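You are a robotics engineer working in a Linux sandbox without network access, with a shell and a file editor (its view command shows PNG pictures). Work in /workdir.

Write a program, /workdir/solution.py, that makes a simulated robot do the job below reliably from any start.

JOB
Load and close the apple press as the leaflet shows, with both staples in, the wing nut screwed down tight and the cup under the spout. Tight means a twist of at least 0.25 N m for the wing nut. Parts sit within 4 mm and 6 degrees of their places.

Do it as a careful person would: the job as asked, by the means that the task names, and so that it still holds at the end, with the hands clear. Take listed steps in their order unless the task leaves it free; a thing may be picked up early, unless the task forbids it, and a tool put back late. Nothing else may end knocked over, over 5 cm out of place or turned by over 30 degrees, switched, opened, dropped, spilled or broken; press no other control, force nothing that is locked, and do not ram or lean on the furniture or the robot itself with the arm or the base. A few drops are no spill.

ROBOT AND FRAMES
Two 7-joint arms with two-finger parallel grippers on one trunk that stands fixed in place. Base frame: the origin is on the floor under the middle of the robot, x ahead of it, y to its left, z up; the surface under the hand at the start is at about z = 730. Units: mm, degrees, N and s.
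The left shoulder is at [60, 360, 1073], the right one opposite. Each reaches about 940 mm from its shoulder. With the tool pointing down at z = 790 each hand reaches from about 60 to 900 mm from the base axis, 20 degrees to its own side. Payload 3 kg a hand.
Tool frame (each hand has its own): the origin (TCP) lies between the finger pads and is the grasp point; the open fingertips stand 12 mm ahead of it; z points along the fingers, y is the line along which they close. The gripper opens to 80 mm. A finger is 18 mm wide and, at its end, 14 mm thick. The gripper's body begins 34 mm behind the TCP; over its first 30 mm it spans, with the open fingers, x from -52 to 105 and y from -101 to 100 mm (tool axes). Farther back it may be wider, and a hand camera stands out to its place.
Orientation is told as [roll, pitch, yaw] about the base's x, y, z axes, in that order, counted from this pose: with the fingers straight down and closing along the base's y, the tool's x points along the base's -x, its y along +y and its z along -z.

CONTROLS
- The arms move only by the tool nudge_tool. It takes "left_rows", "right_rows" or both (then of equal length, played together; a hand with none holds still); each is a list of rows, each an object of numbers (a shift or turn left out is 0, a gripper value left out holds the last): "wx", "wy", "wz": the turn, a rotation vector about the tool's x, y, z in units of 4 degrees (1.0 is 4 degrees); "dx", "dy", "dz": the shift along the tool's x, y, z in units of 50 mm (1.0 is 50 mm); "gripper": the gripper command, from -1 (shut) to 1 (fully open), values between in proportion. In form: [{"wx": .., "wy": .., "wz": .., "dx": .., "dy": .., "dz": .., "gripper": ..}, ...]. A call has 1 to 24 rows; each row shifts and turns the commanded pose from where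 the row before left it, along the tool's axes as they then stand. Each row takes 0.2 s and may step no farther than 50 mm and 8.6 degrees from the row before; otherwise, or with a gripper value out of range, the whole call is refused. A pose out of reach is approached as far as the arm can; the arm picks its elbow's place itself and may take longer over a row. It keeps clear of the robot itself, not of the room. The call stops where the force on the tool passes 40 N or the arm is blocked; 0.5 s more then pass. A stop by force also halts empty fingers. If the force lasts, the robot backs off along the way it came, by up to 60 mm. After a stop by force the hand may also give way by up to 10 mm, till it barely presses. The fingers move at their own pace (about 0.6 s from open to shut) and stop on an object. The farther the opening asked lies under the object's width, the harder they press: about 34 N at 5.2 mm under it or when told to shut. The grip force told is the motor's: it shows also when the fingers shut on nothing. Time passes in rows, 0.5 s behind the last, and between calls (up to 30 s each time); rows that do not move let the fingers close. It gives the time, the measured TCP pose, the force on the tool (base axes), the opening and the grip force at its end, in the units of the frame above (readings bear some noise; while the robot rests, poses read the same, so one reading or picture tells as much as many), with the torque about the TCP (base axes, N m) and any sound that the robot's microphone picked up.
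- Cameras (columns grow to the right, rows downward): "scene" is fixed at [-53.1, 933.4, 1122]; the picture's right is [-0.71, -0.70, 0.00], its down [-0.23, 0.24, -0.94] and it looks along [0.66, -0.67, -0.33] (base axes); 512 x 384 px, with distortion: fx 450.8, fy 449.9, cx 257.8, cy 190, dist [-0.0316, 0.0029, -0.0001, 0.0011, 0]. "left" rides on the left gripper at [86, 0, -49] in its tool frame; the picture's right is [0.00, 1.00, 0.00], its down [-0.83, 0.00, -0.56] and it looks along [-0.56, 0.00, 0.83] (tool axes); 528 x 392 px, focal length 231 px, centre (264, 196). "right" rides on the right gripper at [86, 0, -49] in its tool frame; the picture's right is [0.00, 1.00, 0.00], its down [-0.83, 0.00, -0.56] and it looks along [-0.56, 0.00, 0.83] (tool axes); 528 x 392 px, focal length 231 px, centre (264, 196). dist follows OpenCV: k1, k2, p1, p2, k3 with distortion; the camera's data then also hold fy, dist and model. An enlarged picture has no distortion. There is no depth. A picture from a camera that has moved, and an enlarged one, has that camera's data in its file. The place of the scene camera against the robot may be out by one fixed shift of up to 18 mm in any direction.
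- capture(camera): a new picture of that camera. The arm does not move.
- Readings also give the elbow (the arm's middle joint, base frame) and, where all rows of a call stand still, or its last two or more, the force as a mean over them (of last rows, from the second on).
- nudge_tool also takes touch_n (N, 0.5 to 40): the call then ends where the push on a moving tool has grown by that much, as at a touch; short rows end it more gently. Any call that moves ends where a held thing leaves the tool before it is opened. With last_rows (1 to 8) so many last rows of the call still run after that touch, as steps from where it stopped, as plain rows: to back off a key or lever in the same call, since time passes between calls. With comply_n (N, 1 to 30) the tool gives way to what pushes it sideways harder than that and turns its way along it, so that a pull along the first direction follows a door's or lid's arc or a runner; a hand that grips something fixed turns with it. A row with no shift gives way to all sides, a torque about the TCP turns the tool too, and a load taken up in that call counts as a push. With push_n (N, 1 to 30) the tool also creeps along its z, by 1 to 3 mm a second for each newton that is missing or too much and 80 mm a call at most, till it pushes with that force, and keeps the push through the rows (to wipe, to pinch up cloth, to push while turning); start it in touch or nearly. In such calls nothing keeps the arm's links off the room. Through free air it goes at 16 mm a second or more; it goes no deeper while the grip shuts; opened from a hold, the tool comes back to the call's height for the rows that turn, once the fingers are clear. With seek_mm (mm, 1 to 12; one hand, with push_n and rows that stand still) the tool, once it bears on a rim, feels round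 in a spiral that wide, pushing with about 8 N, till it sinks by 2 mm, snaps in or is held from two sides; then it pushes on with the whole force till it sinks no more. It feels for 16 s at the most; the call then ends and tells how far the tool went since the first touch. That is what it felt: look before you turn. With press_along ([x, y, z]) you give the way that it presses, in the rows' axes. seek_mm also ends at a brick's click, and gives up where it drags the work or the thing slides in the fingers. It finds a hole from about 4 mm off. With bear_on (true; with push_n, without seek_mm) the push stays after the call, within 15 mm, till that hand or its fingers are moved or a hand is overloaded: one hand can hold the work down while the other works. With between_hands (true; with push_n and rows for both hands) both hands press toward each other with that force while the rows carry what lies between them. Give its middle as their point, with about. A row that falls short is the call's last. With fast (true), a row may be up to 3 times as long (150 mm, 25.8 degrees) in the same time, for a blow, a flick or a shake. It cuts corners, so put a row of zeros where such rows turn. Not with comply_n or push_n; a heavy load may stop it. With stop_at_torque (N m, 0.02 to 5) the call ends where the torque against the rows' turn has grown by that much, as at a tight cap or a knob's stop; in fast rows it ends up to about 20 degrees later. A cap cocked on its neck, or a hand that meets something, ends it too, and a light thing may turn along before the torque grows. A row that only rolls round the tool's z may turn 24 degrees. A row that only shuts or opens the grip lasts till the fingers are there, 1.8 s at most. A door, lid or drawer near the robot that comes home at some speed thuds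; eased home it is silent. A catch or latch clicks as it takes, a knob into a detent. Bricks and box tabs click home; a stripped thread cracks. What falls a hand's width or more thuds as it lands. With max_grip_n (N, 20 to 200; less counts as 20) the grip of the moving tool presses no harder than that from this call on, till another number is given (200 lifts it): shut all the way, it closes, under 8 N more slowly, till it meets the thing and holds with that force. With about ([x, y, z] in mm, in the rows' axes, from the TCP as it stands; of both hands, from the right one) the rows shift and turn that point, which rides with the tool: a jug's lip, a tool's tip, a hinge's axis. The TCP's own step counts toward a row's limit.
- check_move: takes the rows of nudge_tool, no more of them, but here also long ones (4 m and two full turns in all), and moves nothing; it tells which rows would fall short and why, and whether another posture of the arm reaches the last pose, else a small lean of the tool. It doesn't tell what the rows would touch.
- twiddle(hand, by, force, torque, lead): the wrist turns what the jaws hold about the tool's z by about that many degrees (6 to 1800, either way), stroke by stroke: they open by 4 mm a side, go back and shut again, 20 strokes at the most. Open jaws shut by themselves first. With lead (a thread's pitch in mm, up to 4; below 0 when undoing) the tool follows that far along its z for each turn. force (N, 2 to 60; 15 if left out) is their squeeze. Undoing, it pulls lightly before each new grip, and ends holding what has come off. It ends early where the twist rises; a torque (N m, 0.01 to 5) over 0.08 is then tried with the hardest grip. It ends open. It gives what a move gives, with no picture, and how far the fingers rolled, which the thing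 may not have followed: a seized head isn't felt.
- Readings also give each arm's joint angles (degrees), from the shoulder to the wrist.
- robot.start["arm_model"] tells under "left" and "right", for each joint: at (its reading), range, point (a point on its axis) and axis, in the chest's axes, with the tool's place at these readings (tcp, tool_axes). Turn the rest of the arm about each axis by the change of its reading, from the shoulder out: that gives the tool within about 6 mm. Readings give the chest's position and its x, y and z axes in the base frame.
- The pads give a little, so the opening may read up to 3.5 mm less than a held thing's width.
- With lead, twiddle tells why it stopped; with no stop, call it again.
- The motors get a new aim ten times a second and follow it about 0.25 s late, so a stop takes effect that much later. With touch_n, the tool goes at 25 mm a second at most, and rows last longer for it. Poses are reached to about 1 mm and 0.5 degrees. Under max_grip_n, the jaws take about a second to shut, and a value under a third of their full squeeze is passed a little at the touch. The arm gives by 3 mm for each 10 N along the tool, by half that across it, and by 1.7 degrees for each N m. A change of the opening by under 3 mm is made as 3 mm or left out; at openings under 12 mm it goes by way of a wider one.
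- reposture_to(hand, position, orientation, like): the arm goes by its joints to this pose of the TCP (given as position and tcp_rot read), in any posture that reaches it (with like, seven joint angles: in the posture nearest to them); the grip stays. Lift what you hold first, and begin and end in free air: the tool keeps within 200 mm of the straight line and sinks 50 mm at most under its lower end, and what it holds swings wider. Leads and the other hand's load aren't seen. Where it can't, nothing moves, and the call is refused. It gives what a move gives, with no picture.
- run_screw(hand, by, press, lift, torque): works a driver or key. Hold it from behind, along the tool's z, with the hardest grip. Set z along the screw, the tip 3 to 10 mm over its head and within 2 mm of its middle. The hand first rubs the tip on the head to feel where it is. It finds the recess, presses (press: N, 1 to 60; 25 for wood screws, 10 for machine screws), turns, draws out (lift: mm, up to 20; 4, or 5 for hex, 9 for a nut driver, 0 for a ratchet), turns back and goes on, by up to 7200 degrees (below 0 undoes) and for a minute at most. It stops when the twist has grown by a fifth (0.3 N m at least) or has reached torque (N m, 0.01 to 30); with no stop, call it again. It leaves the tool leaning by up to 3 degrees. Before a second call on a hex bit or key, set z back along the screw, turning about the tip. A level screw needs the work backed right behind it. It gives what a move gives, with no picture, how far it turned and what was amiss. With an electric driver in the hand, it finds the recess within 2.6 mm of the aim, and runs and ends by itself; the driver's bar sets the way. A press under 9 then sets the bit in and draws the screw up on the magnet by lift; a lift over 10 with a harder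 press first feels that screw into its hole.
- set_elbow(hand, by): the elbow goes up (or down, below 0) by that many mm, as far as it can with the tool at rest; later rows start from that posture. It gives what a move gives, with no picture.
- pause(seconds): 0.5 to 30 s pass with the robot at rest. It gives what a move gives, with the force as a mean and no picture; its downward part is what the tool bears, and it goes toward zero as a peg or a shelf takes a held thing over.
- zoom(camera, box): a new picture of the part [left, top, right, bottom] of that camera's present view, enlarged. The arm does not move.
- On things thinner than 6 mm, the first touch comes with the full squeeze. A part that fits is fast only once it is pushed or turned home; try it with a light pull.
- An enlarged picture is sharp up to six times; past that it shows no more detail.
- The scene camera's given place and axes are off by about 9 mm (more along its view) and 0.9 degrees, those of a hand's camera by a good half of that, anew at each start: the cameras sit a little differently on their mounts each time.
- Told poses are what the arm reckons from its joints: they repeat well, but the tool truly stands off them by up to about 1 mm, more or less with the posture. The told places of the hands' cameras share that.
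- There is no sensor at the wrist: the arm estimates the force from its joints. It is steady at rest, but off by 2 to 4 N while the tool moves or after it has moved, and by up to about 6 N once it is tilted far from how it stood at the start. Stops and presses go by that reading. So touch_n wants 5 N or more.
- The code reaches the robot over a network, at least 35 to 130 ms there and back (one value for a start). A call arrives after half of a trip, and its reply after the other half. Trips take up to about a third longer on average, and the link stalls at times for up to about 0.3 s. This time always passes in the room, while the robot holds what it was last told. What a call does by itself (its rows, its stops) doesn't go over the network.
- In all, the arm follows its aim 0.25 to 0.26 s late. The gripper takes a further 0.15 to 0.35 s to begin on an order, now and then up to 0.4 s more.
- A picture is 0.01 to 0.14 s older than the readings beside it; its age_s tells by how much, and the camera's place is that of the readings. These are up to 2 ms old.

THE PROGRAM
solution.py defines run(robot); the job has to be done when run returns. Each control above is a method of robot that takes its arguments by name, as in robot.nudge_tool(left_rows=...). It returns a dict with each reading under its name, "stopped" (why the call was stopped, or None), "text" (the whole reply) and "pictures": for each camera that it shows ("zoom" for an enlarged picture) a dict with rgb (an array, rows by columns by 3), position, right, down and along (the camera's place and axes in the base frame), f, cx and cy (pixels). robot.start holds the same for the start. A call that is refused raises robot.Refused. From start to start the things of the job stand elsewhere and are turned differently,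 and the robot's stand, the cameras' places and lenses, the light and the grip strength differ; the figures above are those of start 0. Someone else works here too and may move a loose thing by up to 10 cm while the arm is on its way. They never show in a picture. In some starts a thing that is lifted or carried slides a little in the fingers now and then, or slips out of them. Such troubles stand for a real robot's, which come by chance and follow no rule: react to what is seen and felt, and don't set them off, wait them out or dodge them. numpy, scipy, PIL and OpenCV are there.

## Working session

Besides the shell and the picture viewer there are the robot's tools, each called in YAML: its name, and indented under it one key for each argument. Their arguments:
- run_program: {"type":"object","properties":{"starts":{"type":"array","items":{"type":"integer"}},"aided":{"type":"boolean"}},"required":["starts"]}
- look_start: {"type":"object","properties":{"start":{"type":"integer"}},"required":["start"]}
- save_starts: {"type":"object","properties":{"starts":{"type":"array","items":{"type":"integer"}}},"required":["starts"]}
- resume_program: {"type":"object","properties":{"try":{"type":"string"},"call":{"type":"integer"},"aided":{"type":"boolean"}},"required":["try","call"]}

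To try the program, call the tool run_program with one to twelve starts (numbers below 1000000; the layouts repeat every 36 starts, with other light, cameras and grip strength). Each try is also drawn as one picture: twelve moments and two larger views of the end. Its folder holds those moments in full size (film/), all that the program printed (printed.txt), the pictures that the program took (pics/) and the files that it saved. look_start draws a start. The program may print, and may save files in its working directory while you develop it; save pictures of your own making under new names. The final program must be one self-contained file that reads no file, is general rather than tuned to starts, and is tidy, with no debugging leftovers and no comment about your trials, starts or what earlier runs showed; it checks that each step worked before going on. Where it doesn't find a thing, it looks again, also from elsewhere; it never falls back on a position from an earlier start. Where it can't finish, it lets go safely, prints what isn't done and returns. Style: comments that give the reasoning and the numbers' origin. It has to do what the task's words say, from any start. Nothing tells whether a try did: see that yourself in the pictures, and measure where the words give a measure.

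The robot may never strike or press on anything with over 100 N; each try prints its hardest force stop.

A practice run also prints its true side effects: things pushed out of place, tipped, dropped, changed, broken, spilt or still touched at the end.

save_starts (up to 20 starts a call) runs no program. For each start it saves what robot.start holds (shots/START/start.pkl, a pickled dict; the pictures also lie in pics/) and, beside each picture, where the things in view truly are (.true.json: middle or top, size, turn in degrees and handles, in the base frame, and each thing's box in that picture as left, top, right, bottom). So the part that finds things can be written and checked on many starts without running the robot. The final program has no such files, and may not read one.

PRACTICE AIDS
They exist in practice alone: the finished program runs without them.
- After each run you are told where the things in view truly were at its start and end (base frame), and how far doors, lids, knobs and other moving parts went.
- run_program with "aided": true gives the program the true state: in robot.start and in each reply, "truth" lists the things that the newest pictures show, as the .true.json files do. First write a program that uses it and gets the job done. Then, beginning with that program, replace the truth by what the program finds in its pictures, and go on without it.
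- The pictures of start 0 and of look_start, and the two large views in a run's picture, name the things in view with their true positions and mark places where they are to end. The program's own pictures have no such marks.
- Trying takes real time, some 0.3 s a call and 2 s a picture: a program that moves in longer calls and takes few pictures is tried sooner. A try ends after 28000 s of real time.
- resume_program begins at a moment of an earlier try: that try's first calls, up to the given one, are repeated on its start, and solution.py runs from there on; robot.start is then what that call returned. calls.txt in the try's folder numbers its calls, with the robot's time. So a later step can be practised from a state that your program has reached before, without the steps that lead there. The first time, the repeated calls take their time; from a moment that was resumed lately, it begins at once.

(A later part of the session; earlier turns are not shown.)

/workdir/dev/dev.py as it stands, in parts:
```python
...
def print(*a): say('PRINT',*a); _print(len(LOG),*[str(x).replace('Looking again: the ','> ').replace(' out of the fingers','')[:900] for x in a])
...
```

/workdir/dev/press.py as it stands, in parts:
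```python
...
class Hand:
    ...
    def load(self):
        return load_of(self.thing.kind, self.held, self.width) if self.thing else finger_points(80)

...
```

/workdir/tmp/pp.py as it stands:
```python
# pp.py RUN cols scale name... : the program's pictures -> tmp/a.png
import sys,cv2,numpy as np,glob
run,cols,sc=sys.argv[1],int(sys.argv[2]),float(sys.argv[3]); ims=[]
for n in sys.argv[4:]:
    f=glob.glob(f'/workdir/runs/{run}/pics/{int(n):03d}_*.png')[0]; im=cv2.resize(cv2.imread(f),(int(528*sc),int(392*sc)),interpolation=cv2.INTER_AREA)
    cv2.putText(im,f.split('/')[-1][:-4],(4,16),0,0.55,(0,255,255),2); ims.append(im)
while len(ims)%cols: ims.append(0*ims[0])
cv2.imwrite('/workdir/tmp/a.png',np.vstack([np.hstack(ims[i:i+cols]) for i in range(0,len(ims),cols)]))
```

View /workdir/tmp/a.png

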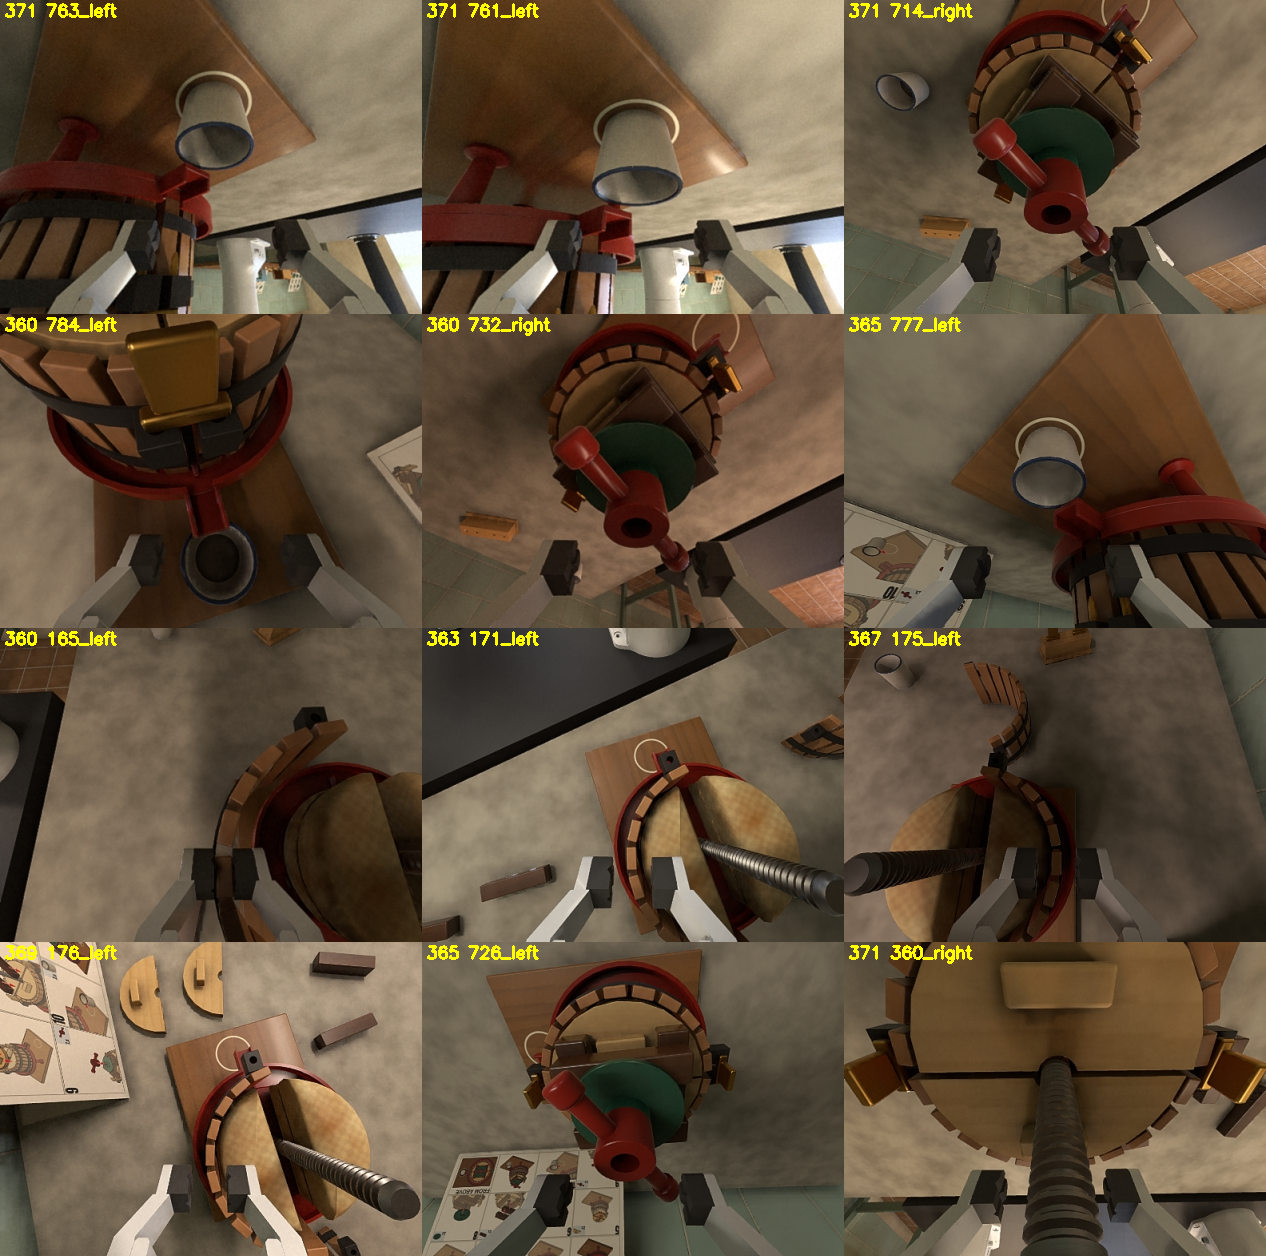

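```bash
cd /workdir && python tmp/pp.py 063_start369 4 0.6 655 657 666 669 672 678 686 698 701 704 708 718 724 727 731 748 && sed -n '615,715p' runs/063_start369/calls.txt | awk '{printf "%s %s %s; ", $1,$2,$4}'; ls runs/063_start369/film
```

```text
615 985.6 check_move; 616 986.8 nudge_tool; 617 986.9 capture; 618 987.7 nudge_tool; 619 990.3 nudge_tool; 620 990.3 capture; 621 991.7 nudge_tool; 622 993.1 nudge_tool; 623 993.1 capture; 624 993.4 check_move; 625 998.7 nudge_tool; 626 1000.9 nudge_tool; 627 1001.6 nudge_tool; 628 1001.7 capture; 629 1002.6 nudge_tool; 630 1003.3 nudge_tool; 631 1004.1 nudge_tool; 632 1005.6 nudge_tool; 633 1007.1 nudge_tool; 634 1008.1 nudge_tool; 635 1008.8 nudge_tool; 636 1008.9 capture; 637 1010.3 nudge_tool; 638 1011.9 nudge_tool; 639 1014.9 nudge_tool; 640 1018.7 nudge_tool; 641 1018.9 check_move; 642 1024.3 nudge_tool; 643 1025.7 nudge_tool; 644 1026.8 nudge_tool; 645 1027.0 check_move; 646 1032.4 nudge_tool; 647 1033.8 nudge_tool; 648 1033.8 capture; 649 1034.0 check_move; 650 1037.7 nudge_tool; 651 1037.8 capture; 652 1038.0 check_move; 653 1041.7 nudge_tool; 654 1041.8 capture; 655 1041.9 check_move; 656 1047.3 nudge_tool; 657 1051.0 nudge_tool; 658 1051.1 capture; 659 1062.2 check_move; 660 1067.7 nudge_tool; 661 1071.4 nudge_tool; 662 1075.4 nudge_tool; 663 1078.7 reposture_to; 664 1082.7 nudge_tool; 665 1082.7 check_move; 666 1083.9 nudge_tool; 667 1083.9 capture; 668 1084.9 nudge_tool; 669 1087.6 nudge_tool; 670 1088.3 nudge_tool; 671 1089.1 nudge_tool; 672 1089.8 nudge_tool; 673 1089.9 capture; 674 1091.1 nudge_tool; 675 1092.5 nudge_tool; 676 1092.5 capture; 677 1092.8 check_move; 678 1098.1 nudge_tool; 679 1099.9 nudge_tool; 680 1099.9 capture; 681 1100.3 check_move; 682 1105.2 nudge_tool; 683 1109.1 nudge_tool; 684 1110.2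 nudge_tool; 685 1112.4 nudge_tool; 686 1112.5 check_move; 687 1117.9 nudge_tool; 688 1119.2 nudge_tool; 689 1119.6 check_move; 690 1125.0 nudge_tool; 691 1126.3 nudge_tool; 692 1129.9 nudge_tool; 693 1134.6 nudge_tool; 694 1135.7 nudge_tool; 695 1136.9 nudge_tool; 696 1136.9 capture; 697 1137.7 nudge_tool; 698 1137.8 capture; 699 1138.7 nudge_tool; 700 1141.7 nudge_tool; 701 1145.5 nudge_tool; 702 1147.2 nudge_tool; 703 1147.4 check_move; 704 1152.8 nudge_tool; 705 1154.1 nudge_tool; 706 1154.2 capture; 707 1154.4 check_move; 708 1159.8 nudge_tool; 709 1163.6 nudge_tool; 710 1163.6 capture; 711 1163.8 check_move; 712 1167.6 nudge_tool; 713 1167.7 capture; 714 1167.9 check_move; 715 1171.6 nudge_tool; 00_0s.png
01_41s.png
02_111s.png
03_179s.png
04_251s.png
05_366s.png
06_509s.png
07_728s.png
08_951s.png
09_1182s.png
10_1380s.png
11_1577s.png
```

View /workdir/tmp/a.png

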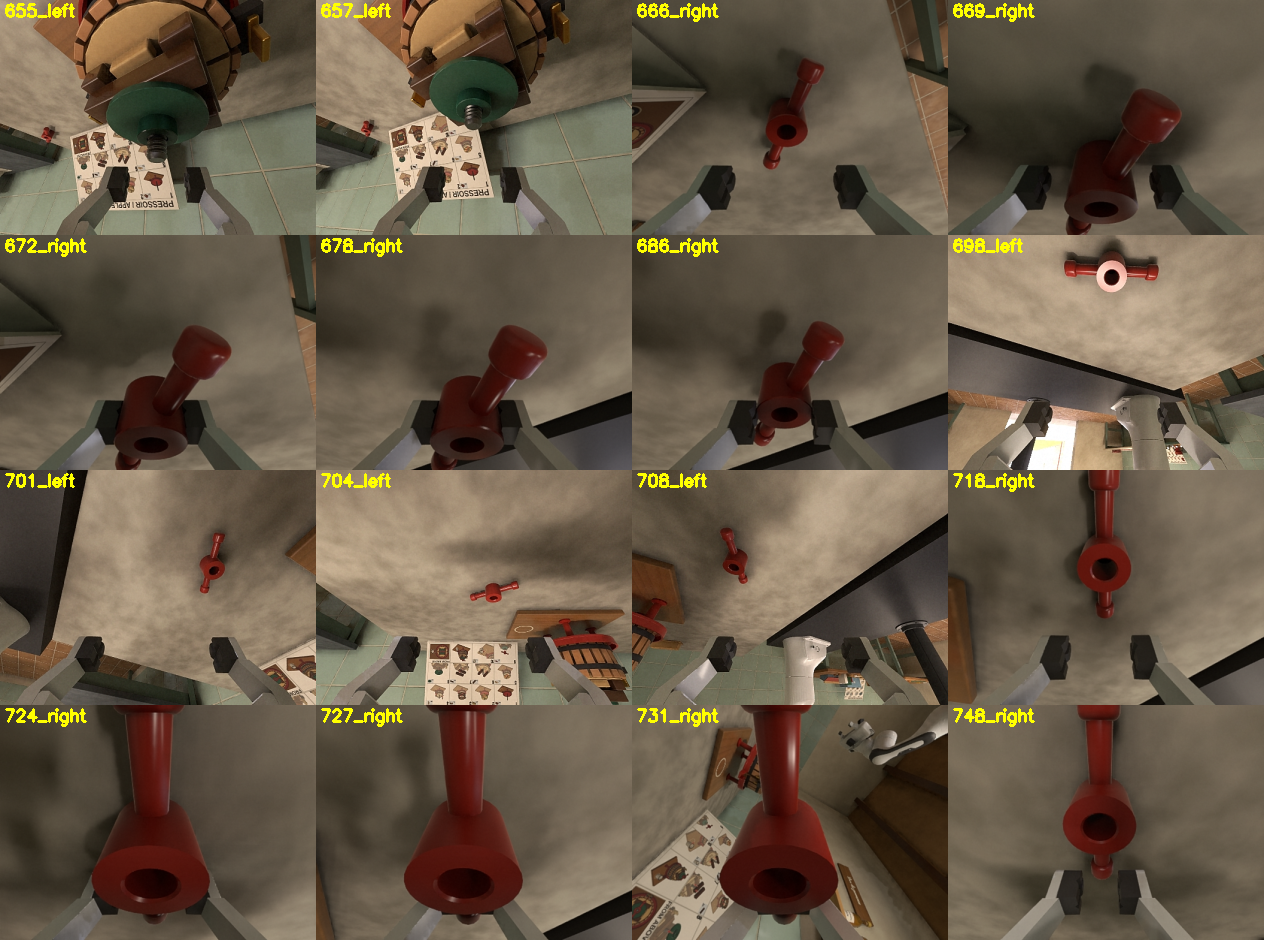

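View /workdir/runs/063_start369/film.png

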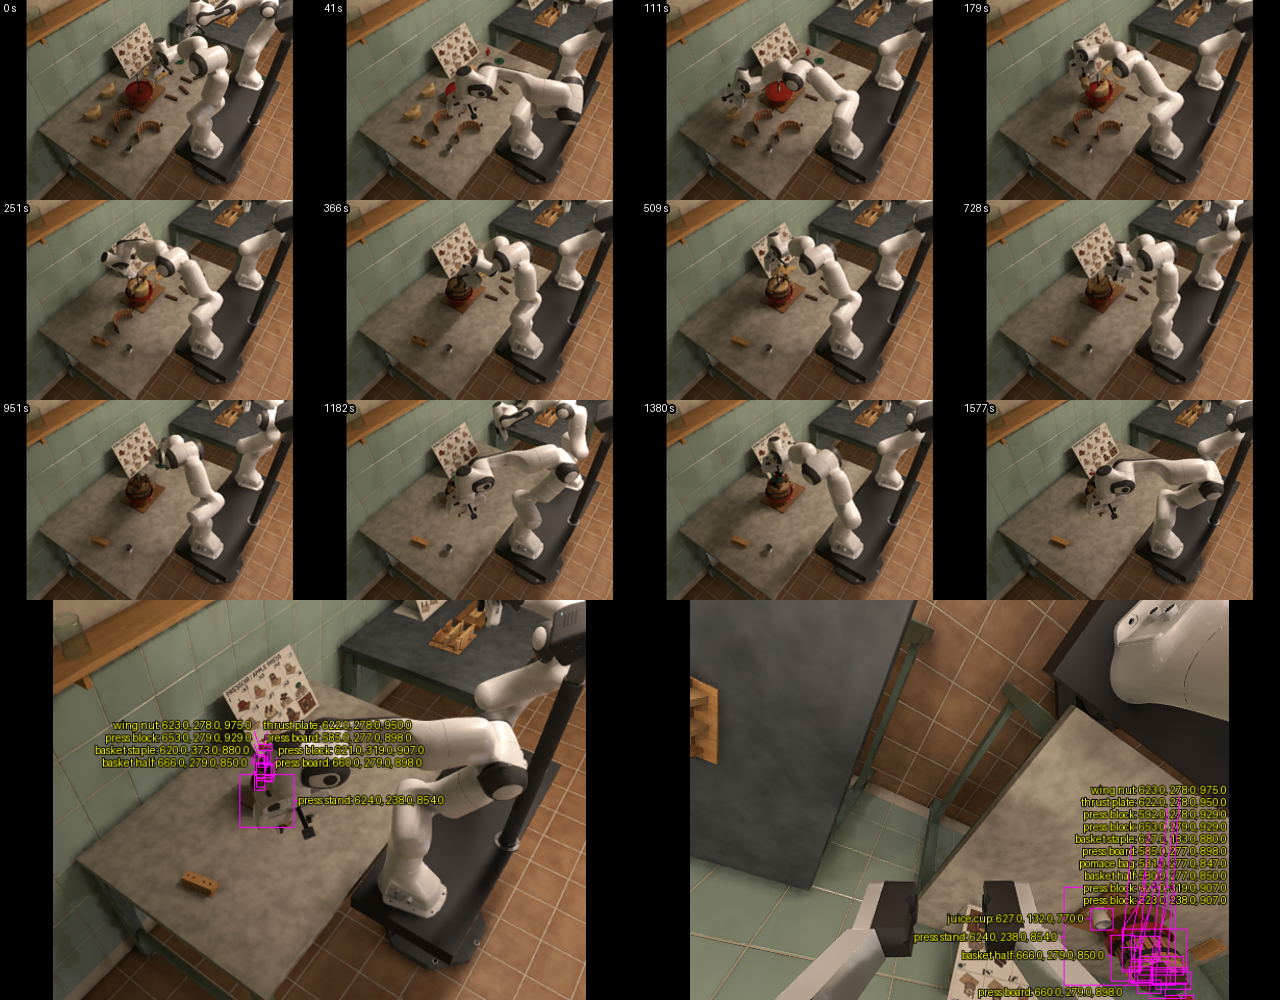

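```bash
cd /workdir && python tmp/pp.py 063_start369 4 0.6 748 750 758 762 765 768 775 780 783 787 796 798 806 811 814 817 823 829 832 836 && sed -n '715,810p' runs/063_start369/calls.txt | awk '{printf "%s %s %s; ", $1,$2,$4}'; python - <<'EOF'
import json,glob
for n in (748,750,758,762,765,768,775,780,783,787,796,798,806,811,814,817,823,829,832,836):
    f=glob.glob(f'/workdir/runs/063_start369/pics/{n:03d}_*.json')[0]; d=json.load(open(f)); print(f.split('/')[-1],{k:v for k,v in d.items() if k in('position','along')})
EOF
```

```text
715 1171.6 nudge_tool; 716 1171.7 capture; 717 1176.7 check_move; 718 1182.0 nudge_tool; 719 1184.6 nudge_tool; 720 1184.6 check_move; 721 1186.3 nudge_tool; 722 1186.3 capture; 723 1187.3 nudge_tool; 724 1189.8 nudge_tool; 725 1190.6 nudge_tool; 726 1191.3 nudge_tool; 727 1191.3 capture; 728 1192.8 nudge_tool; 729 1194.2 nudge_tool; 730 1194.2 capture; 731 1194.5 check_move; 732 1199.8 nudge_tool; 733 1201.6 nudge_tool; 734 1201.6 capture; 735 1204.0 nudge_tool; 736 1204.3 check_move; 737 1209.6 nudge_tool; 738 1211.0 nudge_tool; 739 1214.6 nudge_tool; 740 1219.1 nudge_tool; 741 1220.3 nudge_tool; 742 1221.4 nudge_tool; 743 1221.5 capture; 744 1222.3 nudge_tool; 745 1222.3 capture; 746 1223.5 nudge_tool; 747 1226.5 nudge_tool; 748 1230.3 nudge_tool; 749 1232.2 nudge_tool; 750 1232.3 check_move; 751 1237.7 nudge_tool; 752 1239.0 nudge_tool; 753 1239.1 capture; 754 1239.3 check_move; 755 1244.7 nudge_tool; 756 1249.2 nudge_tool; 757 1249.3 capture; 758 1249.5 check_move; 759 1253.2 nudge_tool; 760 1253.3 capture; 761 1253.5 check_move; 762 1257.2 nudge_tool; 763 1257.3 capture; 764 1262.3 check_move; 765 1267.7 nudge_tool; 766 1269.0 nudge_tool; 767 1269.1 check_move; 768 1270.5 nudge_tool; 769 1270.5 capture; 770 1271.5 nudge_tool; 771 1274.0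 nudge_tool; 772 1274.8 nudge_tool; 773 1275.5 nudge_tool; 774 1276.2 nudge_tool; 775 1276.3 capture; 776 1277.5 nudge_tool; 777 1278.9 nudge_tool; 778 1278.9 capture; 779 1279.2 check_move; 780 1284.6 nudge_tool; 781 1286.3 nudge_tool; 782 1286.4 capture; 783 1286.7 check_move; 784 1291.6 nudge_tool; 785 1296.1 nudge_tool; 786 1296.8 nudge_tool; 787 1298.0 nudge_tool; 788 1300.3 nudge_tool; 789 1300.4 capture; 790 1302.1 nudge_tool; 791 1302.1 capture; 792 1303.3 nudge_tool; 793 1303.4 capture; 794 1305.8 nudge_tool; 795 1306.5 nudge_tool; 796 1307.3 nudge_tool; 797 1308.0 nudge_tool; 798 1309.2 nudge_tool; 799 1310.1 nudge_tool; 800 1310.9 nudge_tool; 801 1312.2 nudge_tool; 802 1313.6 nudge_tool; 803 1313.7 check_move; 804 1317.5 nudge_tool; 805 1317.5 capture; 806 1317.8 check_move; 807 1323.2 nudge_tool; 808 1325.8 nudge_tool; 809 1325.9 capture; 810 1327.4 nudge_tool; 748_right.json {'position': [506.6, -286.4, 823.3], 'along': [0.4858, 0.2787, -0.8284]}
750_right.json {'position': [506.0, -286.6, 852.9], 'along': [0.4863, 0.2783, -0.8283]}
758_right.json {'position': [719.2, -261.7, 929.0], 'along': [-0.7919, 0.005, -0.6105]}
762_right.json {'position': [468.8, -116.8, 930.1], 'along': [0.3971, -0.6827, -0.6135]}
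765_right.json {'position': [464.3, -311.9, 973.2], 'along': [0.4854, 0.2809, -0.8279]}
768_right.json {'position': [635.9, -406.8, 929.5], 'along': [-0.3939, 0.6864, -0.6113]}
775_right.json {'position': [525.5, -275.1, 881.5], 'along': [0.2146, 0.1199, -0.9693]}
780_right.json {'position': [526.1, -275.6, 821.0], 'along': [0.2089, 0.1248, -0.9699]}
783_right.json {'position': [525.7, -275.9, 860.8], 'along': [0.211, 0.1258, -0.9694]}
787_right.json {'position': [485.3, -329.5, 1004.4], 'along': [0.168, 0.9742, 0.1503]}
796_right.json {'position': [541.0, -268.3, 864.2], 'along': [0.042, 0.0345, -0.9985]}
798_right.json {'position': [540.6, -269.2, 895.3], 'along': [0.043, 0.0346, -0.9985]}
806_right.json {'position': [719.8, -259.9, 929.5], 'along': [-0.7903, -0.0029, -0.6127]}
811_right.json {'position': [468.8, -116.6, 929.7], 'along': [0.3971, -0.6816, -0.6145]}
814_right.json {'position': [464.3, -312.6, 972.7], 'along': [0.4884, 0.2811, -0.8261]}
817_right.json {'position': [635.4, -405.9, 929.6], 'along': [-0.3925, 0.6848, -0.6142]}
823_right.json {'position': [551.1, -261.8, 899.3], 'along': [-0.0869, -0.0446, -0.9952]}
829_right.json {'position': [550.2, -262.2, 839.5], 'along': [-0.0823, -0.0505, -0.9954]}
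832_right.json {'position': [550.1, -261.8, 878.7], 'along': [-0.0829, -0.0518, -0.9952]}
836_right.json {'position': [494.9, -351.0, 933.7], 'along': [0.0474, 0.9704, 0.2369]}
```

View /workdir/tmp/a.png

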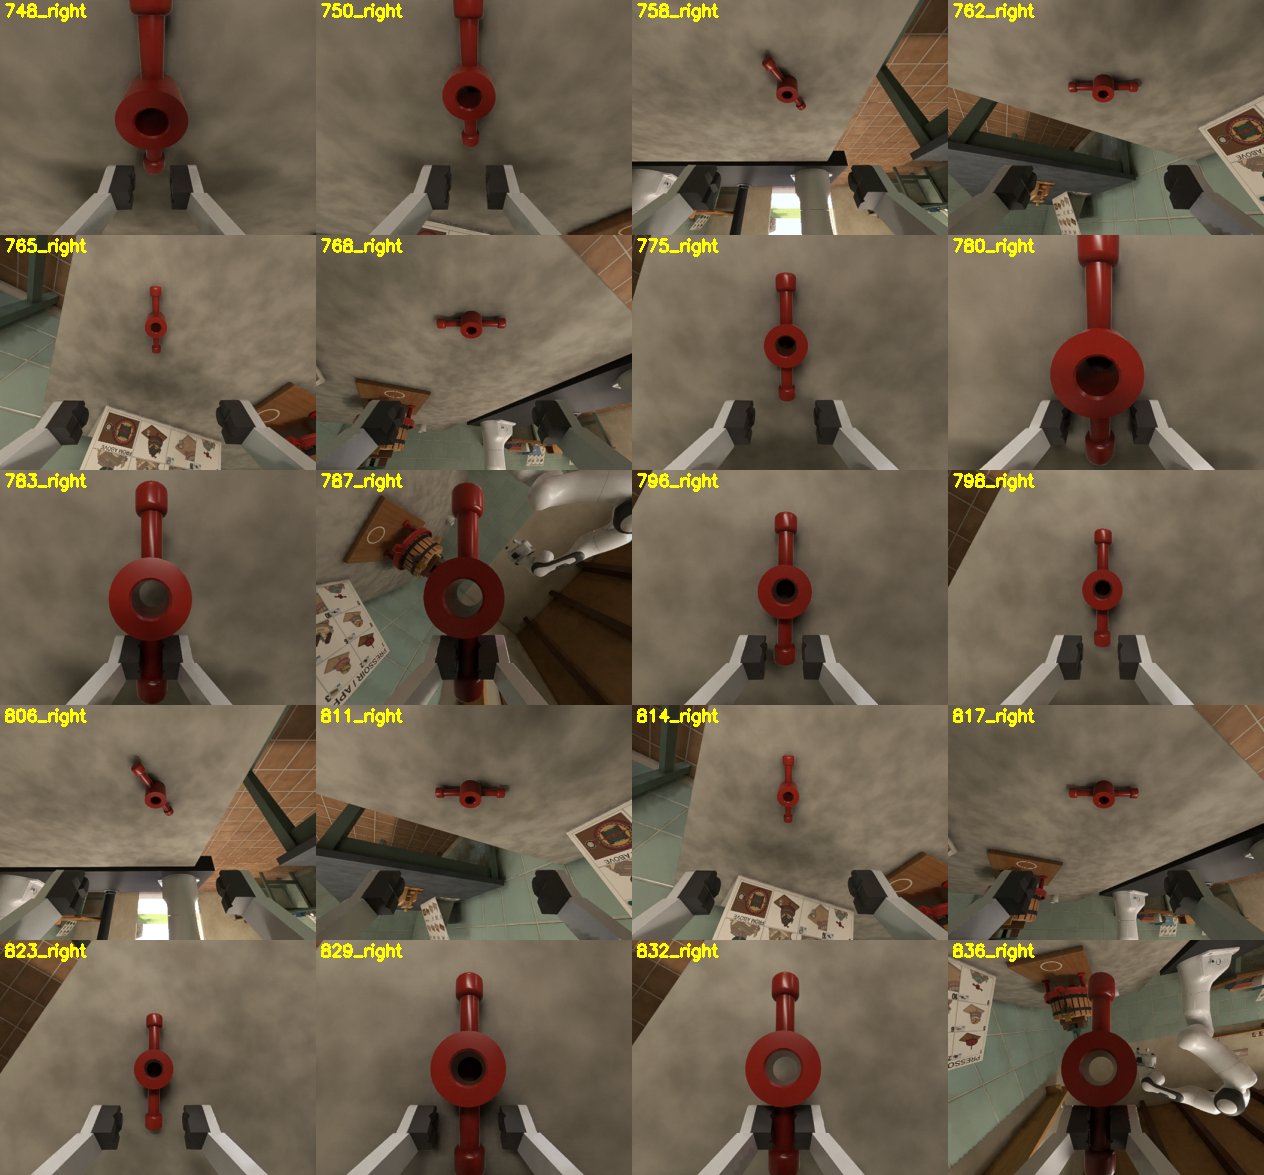

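```bash
cd /workdir && cat dev/src/60_job.py | sed -n 1,420p
```

```text
# ---------------------------------------------------------------- the job

# Where the hands survey the table from: x, y, heading and lean. From 360 mm above it, well over
# the screw, the views overlap so that each spot is seen from several sides.
STATIONS = {"right": [(680, -300, 0, 0), (640, -60, 25, 0),
                      (450, -380, -70, 20), (450, -60, 60, 20), (560, -200, 160, 20)],
            "left": [(680, 250, 0, 0), (640, 600, 25, 0),
                     (430, 620, 70, 20), (450, 200, -60, 20), (560, 400, -160, 20)]}
OTHER_STATIONS = {"right": [(720, -160, -30, 0), (600, -460, -100, 10), (400, -220, 0, 15), (560, -20, 110, 15)],
                  "left": [(720, 440, 30, 0), (580, 720, 100, 10), (400, 420, 0, 15), (580, 120, -110, 15)]}
# The parts that are easiest to tell come first; what is known is left out of the later searches.
SEARCH_ORDER = (STAND, PLATE, NUT, BOARD, LEAFLET, HOLDER, BASKET, BAG, BLOCK, CUP, STAPLE)
MOVED = 100.0  # the most that a thing is moved by, from the task
NEARBY = 2.1 * MOVED  # one that falls may roll about as far again
SEEN, HELD, GONE = 0.45, 0.4, 0.3  # an outline's support: a thing in its place has over 0.5, bare table under 0.2
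IN_HAND = [(0.8, 0.5, 0.6, 0.6, 1, 0.6), (5, 0.5, 5, 2, 6, 3)]  # spreads in the tool's axes: as gripped, and slid
ASKEW = (3, 3, 4, 4, 4, 3)  # the spread of a part that may have caught on an edge
ASKEW_FALL = 15.0  # a part that has turned in the fingers touches the table this much sooner
OFF_SHIFT, OFF_TURN = 2.6, 4.5  # the task's 4 mm and 6 degrees, less the cameras' error
SUSPECT, STRAYED = 1.1, 1.25  # a part that others rest on is looked at closely, and put on anew, at so many times that
TIGHT = 0.8  # N m: the task's 0.25, with room for a reading that is off by 0.2
NUT_OPENING, OVER_WINGS = 56.0, 34.0  # between two strokes the fingers keep 10 mm or more off hub and wings
MOST_ATTEMPTS = 18  # for one part: transfers, stages on the way, and recoveries


def screw_gap(stand, points):
    """How near to the screw those of the points are that lie lower than its top."""
    local = apply(inv(stand.pose), points)
    return norm(local[local[:, 2] < SCREW_TOP + 8, :2], axis=1).min(initial=np.inf)


class Job:
    def __init__(self, link):
        self.hands = {name: Hand(link, name) for name in HANDS}
        self.planner = Planner({name: hand.arm for name, hand in self.hands.items()})
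        self.steps = leaflet_steps()
        self.things, self.table = [], None
        self.setbacks = Counter()  # for each choice of hand and grip

    # ------------------------------------------------------------ what is where

    def all_of(self, kind):
        return [thing for thing in self.things if thing.kind is kind]

    @property
    def stand(self):
        return self.all_of(STAND)[0]

    def press(self):
        return self.all_of(STAND) + [thing for thing in self.things if thing.place]

    def loose(self, *kinds):
        return [thing for thing in besides(self.things, *self.press()) if not kinds or thing.kind in kinds]

    def placed(self, kind):
        return any(thing.place for thing in self.all_of(kind))

    def missing(self):
        return [kind for kind in SEARCH_ORDER if len(self.all_of(kind)) < kind.count]

    def undone(self):
        """The open places of each step that is not done, in the leaflet's order."""
        steps = [besides(step, *(thing.place for thing in self.things)) for step in self.steps]
        return [places for places in steps if places]

    def step_of(self, part):
        """The number of the step that has put a part in its place; below 0 if it is loose."""
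        return max((k for k, step in enumerate(self.steps) if part.place in step), default=-1)

    def relief(self, hand):
        return Relief(besides(self.things, hand.thing))

    def off_screw(self, thing):
        return norm(thing.middle()[:2] - self.stand.pose[:2, 3])

    def misfit(self, thing, place):
        """How far a part is off its place, as a share of what is allowed."""
        errors, middle = [], thing.kind.shape.middle
        for pose in place.poses():
            own = inv(self.stand.pose @ pose) @ thing.pose
            turn = norm(rotvec(own[:3, :3])) if place.period else tilt_of(own)
            errors.append(max(norm(apply(own, middle) - middle) / OFF_SHIFT, turn / OFF_TURN))
        return min(errors)

    def adopt(self):
        """Counts the parts that sit in their places, up to the first open step. The nut has to be tight as well."""
        for places in self.undone():
            for place in places:
                for part in self.loose(place.kind):
                    if part.kind is not NUT and self.misfit(part, place) < 1:
                        part.place = place
            if besides(places, *(thing.place for thing in self.things)):
                return

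    # ------------------------------------------------------------ getting about

    def travel(self, hand, path, joints=None, strain=None):
        """Brings the hand to the path's start, in a posture from which it can follow the rest."""
        arm, load, relief = hand.arm, hand.load(), self.relief(hand)
        if joints is None:
            (joints,), (strain,) = arm.solve(path[:1], relief)
        cost, way, _ = arm.best_way(hand.joints, hand.pose, path, relief, load)
        # A change of posture swings the hand about, so with a load it is the last resort.
        if cost < (IMPOSSIBLE if hand.thing else min(strain + 1.6, IMPOSSIBLE)) and hand.reaches(way):
            return self.follow(hand, way)
        gate = arm.gate(path[0])
        cost, way, joints = arm.best_way(joints, path[0], [gate], relief, load)
        if cost >= IMPOSSIBLE:
            raise Trouble(f"the {hand.name} hand finds no way")
        self.rise(hand)
        try:
            hand.reposture(gate, joints)
        except Refusal:
            # The robot finds a way more easily from a roomy spot, elbow up, and with the fingers down in between.
            hand.move(arm.ahead(hand.pose))
            hand.raise_elbow()
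            hand.reposture(frame(hand.pose[:3, 3], DOWN), arm.easy)
            hand.reposture(gate, joints)
        self.follow(hand, way[::-1] + path[:1])

    def follow(self, hand, way):
        """The stand may have been moved since it was last seen, so the hand nears the screw by feel."""
        points = np.vstack([HOUSING_POINTS, hand.load()])
        gaps = [min([screw_gap(stand, apply(pose, points)) for stand in self.all_of(STAND)] + [MOVED + 16])
                for pose in (hand.pose, *way)]
        for wary, legs in itertools.groupby(zip(np.diff(gaps) < 0, way), key=lambda leg: leg[0]):
            # 12 N are clear of a turning arm's error in force, and well short of what shifts or tips the stand.
            options = dict(step=20.0, touch_n=12.0) if wary else dict(step=30.0, turn=7.0) if hand.thing else {}
            try:
                hand.move(*(pose for _, pose in legs), **options)
            except Trouble as trouble:
                trouble.thing = trouble.thing or (self.stand if wary else None)
                raise

    def rise(self, hand):
        gate = hand.arm.gate(hand.pose)
        _, way, _ = hand.arm.best_way(hand.joints, hand.pose, [gate], self.relief(hand), hand.load())
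        hand.move(*way)

    def park(self, hand):
        """Beside its own shoulder the hand is out of the other arm's way."""
        side = np.sign(hand.arm.shoulder[1])
        pose = frame((270, 620 * side, TABLE + 430), tool_axes(-30 * side, 0))
        if apart(hand.pose, pose)[0] > 20:
            self.travel(hand, [pose])

    def call_up(self, name):
        for hand in self.hands.values():
            if hand.name != name:
                self.park(hand)
        return self.hands[name]

    # ------------------------------------------------------------ looking

    def tour(self, name, tools):
        """The views of one hand from those of the frames that it gets to."""
        hand, views = self.call_up(name), []
        hand.jaws(80)
        for tool in tools:
            try:
                self.travel(hand, [tool])
            except Trouble as trouble:
                print(f"One view is left out: {trouble}.")
            else:
                views.append(hand.look())
        return views

    def survey(self):
        """Looks over the whole table, and again from elsewhere if something is missing."""
        views = []
        for stations in (STATIONS, OTHER_STATIONS):
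            for name, spots in stations.items():
                views += self.tour(name, [frame((x, y, TABLE + 360), tool_axes(*angles)) for x, y, *angles in spots])
            if self.table is None:
                self.first_sight(views)
            else:
                self.recognise(views, WORKSPACE)
            if not self.missing():
                return

    def first_sight(self, views):
        """The fingers show how each camera sits, the bare table its colour cast. All parts stand upright so far."""
        for hand in self.hands.values():
            own = [view for view in views if view.camera is hand.camera]
            calibrate(own, hand.camera)
            hand.camera.tint = table_tint(own)
        self.table = table_outline(views)
        for kinds in (SEARCH_ORDER[:4], SEARCH_ORDER[:-1]):
            self.find(views, [kind for kind in self.missing() if kind in kinds], WORKSPACE, fallen=False)
            # Each thing is seen from several sides, which also trims the cameras' places.
            bodies = [Body([thing], thing.slack(5)) for thing in self.things]
            refine(views, bodies + [mount(hand.camera) for hand in self.hands.values()], self.things, (4, 3, 2, 1.5))
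        self.find(views, self.missing(), WORKSPACE, fallen=False)

    def find(self, views, kinds, window, fallen):
        for kind in kinds:
            seats = [self.stand.pose @ pose for places in self.undone()[:1] for place in places
                     for pose in place.poses() if place.kind is kind and self.all_of(STAND)]
            seats += [holder.pose @ frame((0, side * HOLDER_SEAT, HOLDER_TOP - PRONG))
                      for holder in self.all_of(HOLDER) for side in (1, -1) if kind is STAPLE]
            finder = Finder(views, kind, self.things, self.table, window)
            found = finder.find(seats, fallen and bool(kind.upright.choices))  # only what is carried can fall
            self.things += found[:kind.count - len(self.all_of(kind))]

    def recognise(self, views, window):
        """Checks the things that the views show, and looks for those that are missing."""
        if self.all_of(STAND):
            self.find_press(views, window)
        for thing in self.loose():
            within = ((window[0] < thing.middle()[:2]) & (thing.middle()[:2] < window[1])).all()
            if within and self.support_of(views, thing, least=80) < SEEN:
                self.things.remove(thing)
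        for part, pose in self.strays(views, STRAYED).items():
            # It has to be put on anew, and so has all that came after it.
            later = [thing for thing in self.things if self.step_of(thing) > self.step_of(part) >= 0]
            for thing in [part, *later]:
                thing.place = None
            part.pose = pose
        self.find(views, self.missing(), window, fallen=True)
        if self.all_of(STAND):
            self.adopt()

    def strays(self, views, limit):
        """The poses of those parts of the last two steps that seem to have been pushed out of their places.

        Once the plate is on, it holds the stack down and hides it.
        """
        last, found = max(map(self.step_of, self.things), default=0), {}
        for part in [] if self.placed(PLATE) else self.press()[1:]:
            kept = part.pose
            if self.step_of(part) >= last - 1 and (self.support_of(views, part, least=80) < GONE
                                                   or self.misfit(part, part.place) > limit):
                found[part] = part.pose
            part.pose = kept
        return found

    def look_around(self, trouble):
        """Looks from several sides at the thing that a trouble was about, or at where it was last."""
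        thing, others = trouble.thing, besides(self.things, trouble.thing)
        lost = isinstance(trouble, Lost) and thing in self.loose()
        if lost:
            # The hand keeps clear of where it would have come down.
            thing.pose = shifted(thing.pose, z=-max(Relief(others).clearance([thing.pose], thing.kind.points, 0)[0], 0))
        try:
            views = self.tour(*self.planner.viewpoints(thing.middle(), Relief(self.things)))
        finally:
            self.things = others if lost else self.things
        if views:
            self.recognise(views, thing.middle()[:2] + [[-NEARBY], [NEARBY]])
        for found in self.loose(thing.kind) if isinstance(trouble, Unseen) else ():
            if norm(found.middle() - thing.middle()) < 10:
                # It is there after all, as nearly as a poor fit tells; so next time a fainter outline will do.
                found.clearness = 0.7 * thing.clearness

    def support_of(self, views, thing, least=25):
        """Measures a thing anew and tells its outline's support; 1 if too little of it is in sight to doubt it."""
        # A part on the press is half hidden, so it takes a clearly better fit to show that it has moved.
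        spreads = [thing.slack(shift) for shift in ((1, 3) if thing.place else (3,))]
        share = locate(views, [thing], self.things, spreads, least=least, margin=0.08)
        if share is None:
            return 1.0
        if thing.rocks or thing.pose[2, 3] > TABLE + BASE_TOP / 2:
            askew = Thing(thing.kind, thing.pose)
            better = locate(views, [askew], besides(self.things, thing), [ASKEW], least=least) or 0.0
            if better > share + 0.1 and (thing.rocks or askew.rest.tilt(askew.pose) > LEVEL):
                thing.pose, share = askew.pose, better
        return share / thing.clearness

    def measure_press(self, views):
        share = locate(views, self.press(), self.things, [level(0.8, 0.25), level(2.5, 1)], self.stand.pose, least=60)
        if share is not None and share < GONE:
            raise Unseen(self.stand)
        if self.placed(NUT):
            # Only the cup is left. From so low down the base's rounded edges mislead by up to 3 mm; the ring does not.
            ring = Thing(RING, self.stand.pose)
            locate(views, [ring], besides(self.things, self.stand), [level(2, 0)], least=60)
            shift = ring.pose @ inv(self.stand.pose)
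            for thing in self.press():
                thing.pose = shift @ thing.pose

    def find_press(self, views, window):
        try:
            self.measure_press(views)
        except Unseen:
            guesses = Finder(views, STAND, self.loose(), self.table, window).guesses(STAND.upright, [0], 4)
            locate(views, self.press(), self.things, [level(8, 5)], starts=[self.stand.pose, *guesses])

    def measure_held(self, hand):
        """Takes a picture, measures how the part lies in the fingers and gives the view."""
        view, thing = hand.look(), hand.thing
        if hand.grip.exact:
            # Along the line of sight a fit can wander, so it takes a much better one to show a slide.
            starts = [thing.pose, view.tool @ inv(hand.grip.tool)]
            if (locate([view], [thing], self.things, IN_HAND, view.tool, starts, margin=0.18) or 1) < HELD:
                raise Trouble(f"the {thing.kind.name} does not lie in the fingers as it was gripped")
            hand.held = inv(view.tool) @ thing.pose
        return view

    # ------------------------------------------------------------ taking and giving

    def reach_for(self, hand, plan):
        """Brings the fingers to where the plan has them, checking on the way that all is still as it was."""
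        thing, grip = plan.thing, plan.grip
        self.travel(hand, plan.path, plan.joints, plan.strain)
        if not hand.reaches(plan.path[1:]):
            raise Trouble(f"the {hand.name} arm cannot follow the way for the {thing.kind.name}")
        hand.jaws(plan.opening)
        views, planned = [hand.look()], thing.middle()
        if self.support_of(views, thing) < SEEN:
            raise Unseen(thing)
        for other in besides(self.loose(), thing):
            # 260 mm are half the gripper's body, a part's radius, and the most that the part is moved by.
            if norm(other.middle() - planned) < 260 and self.support_of(views, other, least=80) < GONE:
                raise Unseen(other)
        self.measure_press(views)
        hand.way_out = grip.way_out(thing.pose)
        hand.move(grip.before(thing.pose, APPROACH))
        hand.come_to(thing, grip)
        # One more look, since the thing may have been moved during the way down.
        copy = Thing(thing.kind, thing.pose)
        share = locate([hand.look()], [copy], besides(self.things, thing), [thing.slack(2)]) or 1
        if share / thing.clearness < GONE:
            raise Unseen(thing)

    def take(self, hand, thing, grip):
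        if thing.kind is BLOCK and grip.exact:
            self.check_side(hand, thing, grip)
        hand.grasp(thing, grip)
        hand.move(*self.way_up(hand), step=12.0)
        self.measure_held(hand)

    def way_up(self, hand):
        """Frames that lift the held part. One that is under the tray or its spout is drawn out first."""
        points, stand = apply(hand.thing.pose, hand.thing.kind.points), Relief([self.stand])
        low, outwards = points[points[:, 2] < TABLE + SPOUT_FOOT], (points.mean(0) - self.stand.pose[:3, 3]) * [1, 1, 0]
        out = np.zeros(3)
        while (stand.under(low + out, 6) > TABLE + SPOUT_FOOT).any():
            out += 4 * outwards / norm(outwards)
        return [shifted(hand.pose, *out + [0, 0, z]) for z in ((2, LIFT) if out.any() else (LIFT,))]

    def check_side(self, hand, block, grip):
        """A block is 24 mm wide and 22 high. Which side is up is hard to see, but the jaws tell."""
        hand.jaws(0)
        if abs(hand.width - (24 + BLOCK_HEIGHT - grip.width)) < 0.8:
            (rest,) = besides(BLOCK.rests, block.rest)
            block.pose = block.pose @ inv(block.rest.centred) @ rest.centred
            raise Trouble("the block lies on its other side")

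    def hand_over(self, giver, meeting):
        """Brings the held part to the meeting and gives the other hand, which then holds it."""
        thing, taker, grip = giver.thing, self.hands[meeting.hand], meeting.grip
        self.travel(giver, [giver.tool_for(pose) for pose in (meeting.outside(), meeting.above(), meeting.at())])
        self.measure_held(giver)
        if hands_clash(inv(giver.held), giver.width, grip.tool, grip.width, 2.0):
            raise Trouble(f"the {thing.kind.name} has slid too far for the other hand to take it")
        self.travel(taker, [backed(meeting.at() @ grip.tool, back) for back in (WAIT, WAIT / 2, 0)])
        taker.jaws(grip.width + OPENINGS[1] + 4)
        try:
            giver.move(giver.tool_for(meeting.at()), step=30.0)
            self.measure_held(giver)
            for back in (WAIT / 2, 45):
                taker.move(backed(thing.pose @ grip.tool, back), step=25.0)
                giver.check_hold()
                scene = self.things + [Thing(GRIPPER, giver.pose), *fingers_at(giver.pose, giver.width)]
                locate([taker.look()], [thing], scene, [(1.5,) * 6])
            taker.come_to(thing, grip)
            taker.grasp(thing, grip)
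            giver.let_go(OPENINGS[1])
        finally:
            # The empty hand backs away first, and then out of the other's way.
            empty = giver if taker.thing else taker
            empty.jaws(empty.width + RELEASE * (empty is taker))
            empty.move(backed(empty.pose, 30), step=8.0)
            empty.move(backed(empty.pose, WAIT - 60))
            self.park(empty)
        self.measure_held(taker)
        return taker

    def give(self, hand, goal):
        """Carries the held part to the goal and lowers it there; it is still held afterwards."""
        self.travel(hand, [hand.tool_for(pose) for pose in (goal.outside(), goal.above(), goal.at())])
        if goal.place:
            self.measure_press([self.measure_held(hand)])
        # What catches on an edge is lifted and tried again a little to the side.
        for aside in ((0, 0), (0, 0), (1.5, 0), (0, 1.5), (-1.5, 0), (0, -1.5)):
            hand.move(hand.tool_for(goal.above()), step=15.0)
            view = self.measure_held(hand)
            if goal.place:
                self.measure_press([view])
            if goal.place and hand.thing.kind is STAPLE:
                down = self.pin(hand, goal, view, aside)
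            else:
                hand.settle(hand.tool_for(goal.at(*aside, goal.rise)))
                down = hand.lower(goal.at(*aside), goal.fall if goal.place else ASKEW_FALL)
            if down:
                return
            hand.move(at_height(hand.pose, hand.tool_for(goal.above())[2, 3]), step=12.0)
        raise Trouble(f"the {hand.thing.kind.name} does not go down where it should", goal.place and self.stand)

    def pin(self, hand, goal, view, aside):
        """Puts a staple into the lugs and tells whether it went down.

        The halves may stand too far apart for both prongs at once. So the staple tilts, one
        prong goes in a little and draws its half up, and the other one follows as it rights itself.
        """
        halves, level_pose = self.all_of(BASKET), goal.at()
        refine([view], [Body([half], level(1.5, 1.5)) for half in halves], self.things)
        holes = np.vstack([apply(half.pose, [(x, HOLE_Y, LUG_TOP) for x in (HOLE_X, -HOLE_X)]) for half in halves])
        holes = apply(inv(level_pose), holes + self.stand.pose[:3, :2] @ aside)
        lead, other = sorted(holes[np.argsort(norm(holes, axis=1))[:2]], key=lambda hole: -abs(hole[1]))
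        side = np.sign(lead[1])
        line = (lead - other) / norm(lead - other)
        axes = rot([0, 0, -np.degrees(np.arcsin(side * line[0]))])

        def staple(tip, height, tilt):
            """The staple's frame with the leading tip at a height over a point."""
            at_tip = frame(tip + [0, 0, height], axes @ rot([-side * tilt, 0, 0]))
            return level_pose @ at_tip @ frame((0, -side * HOLE_Y, 0))
```

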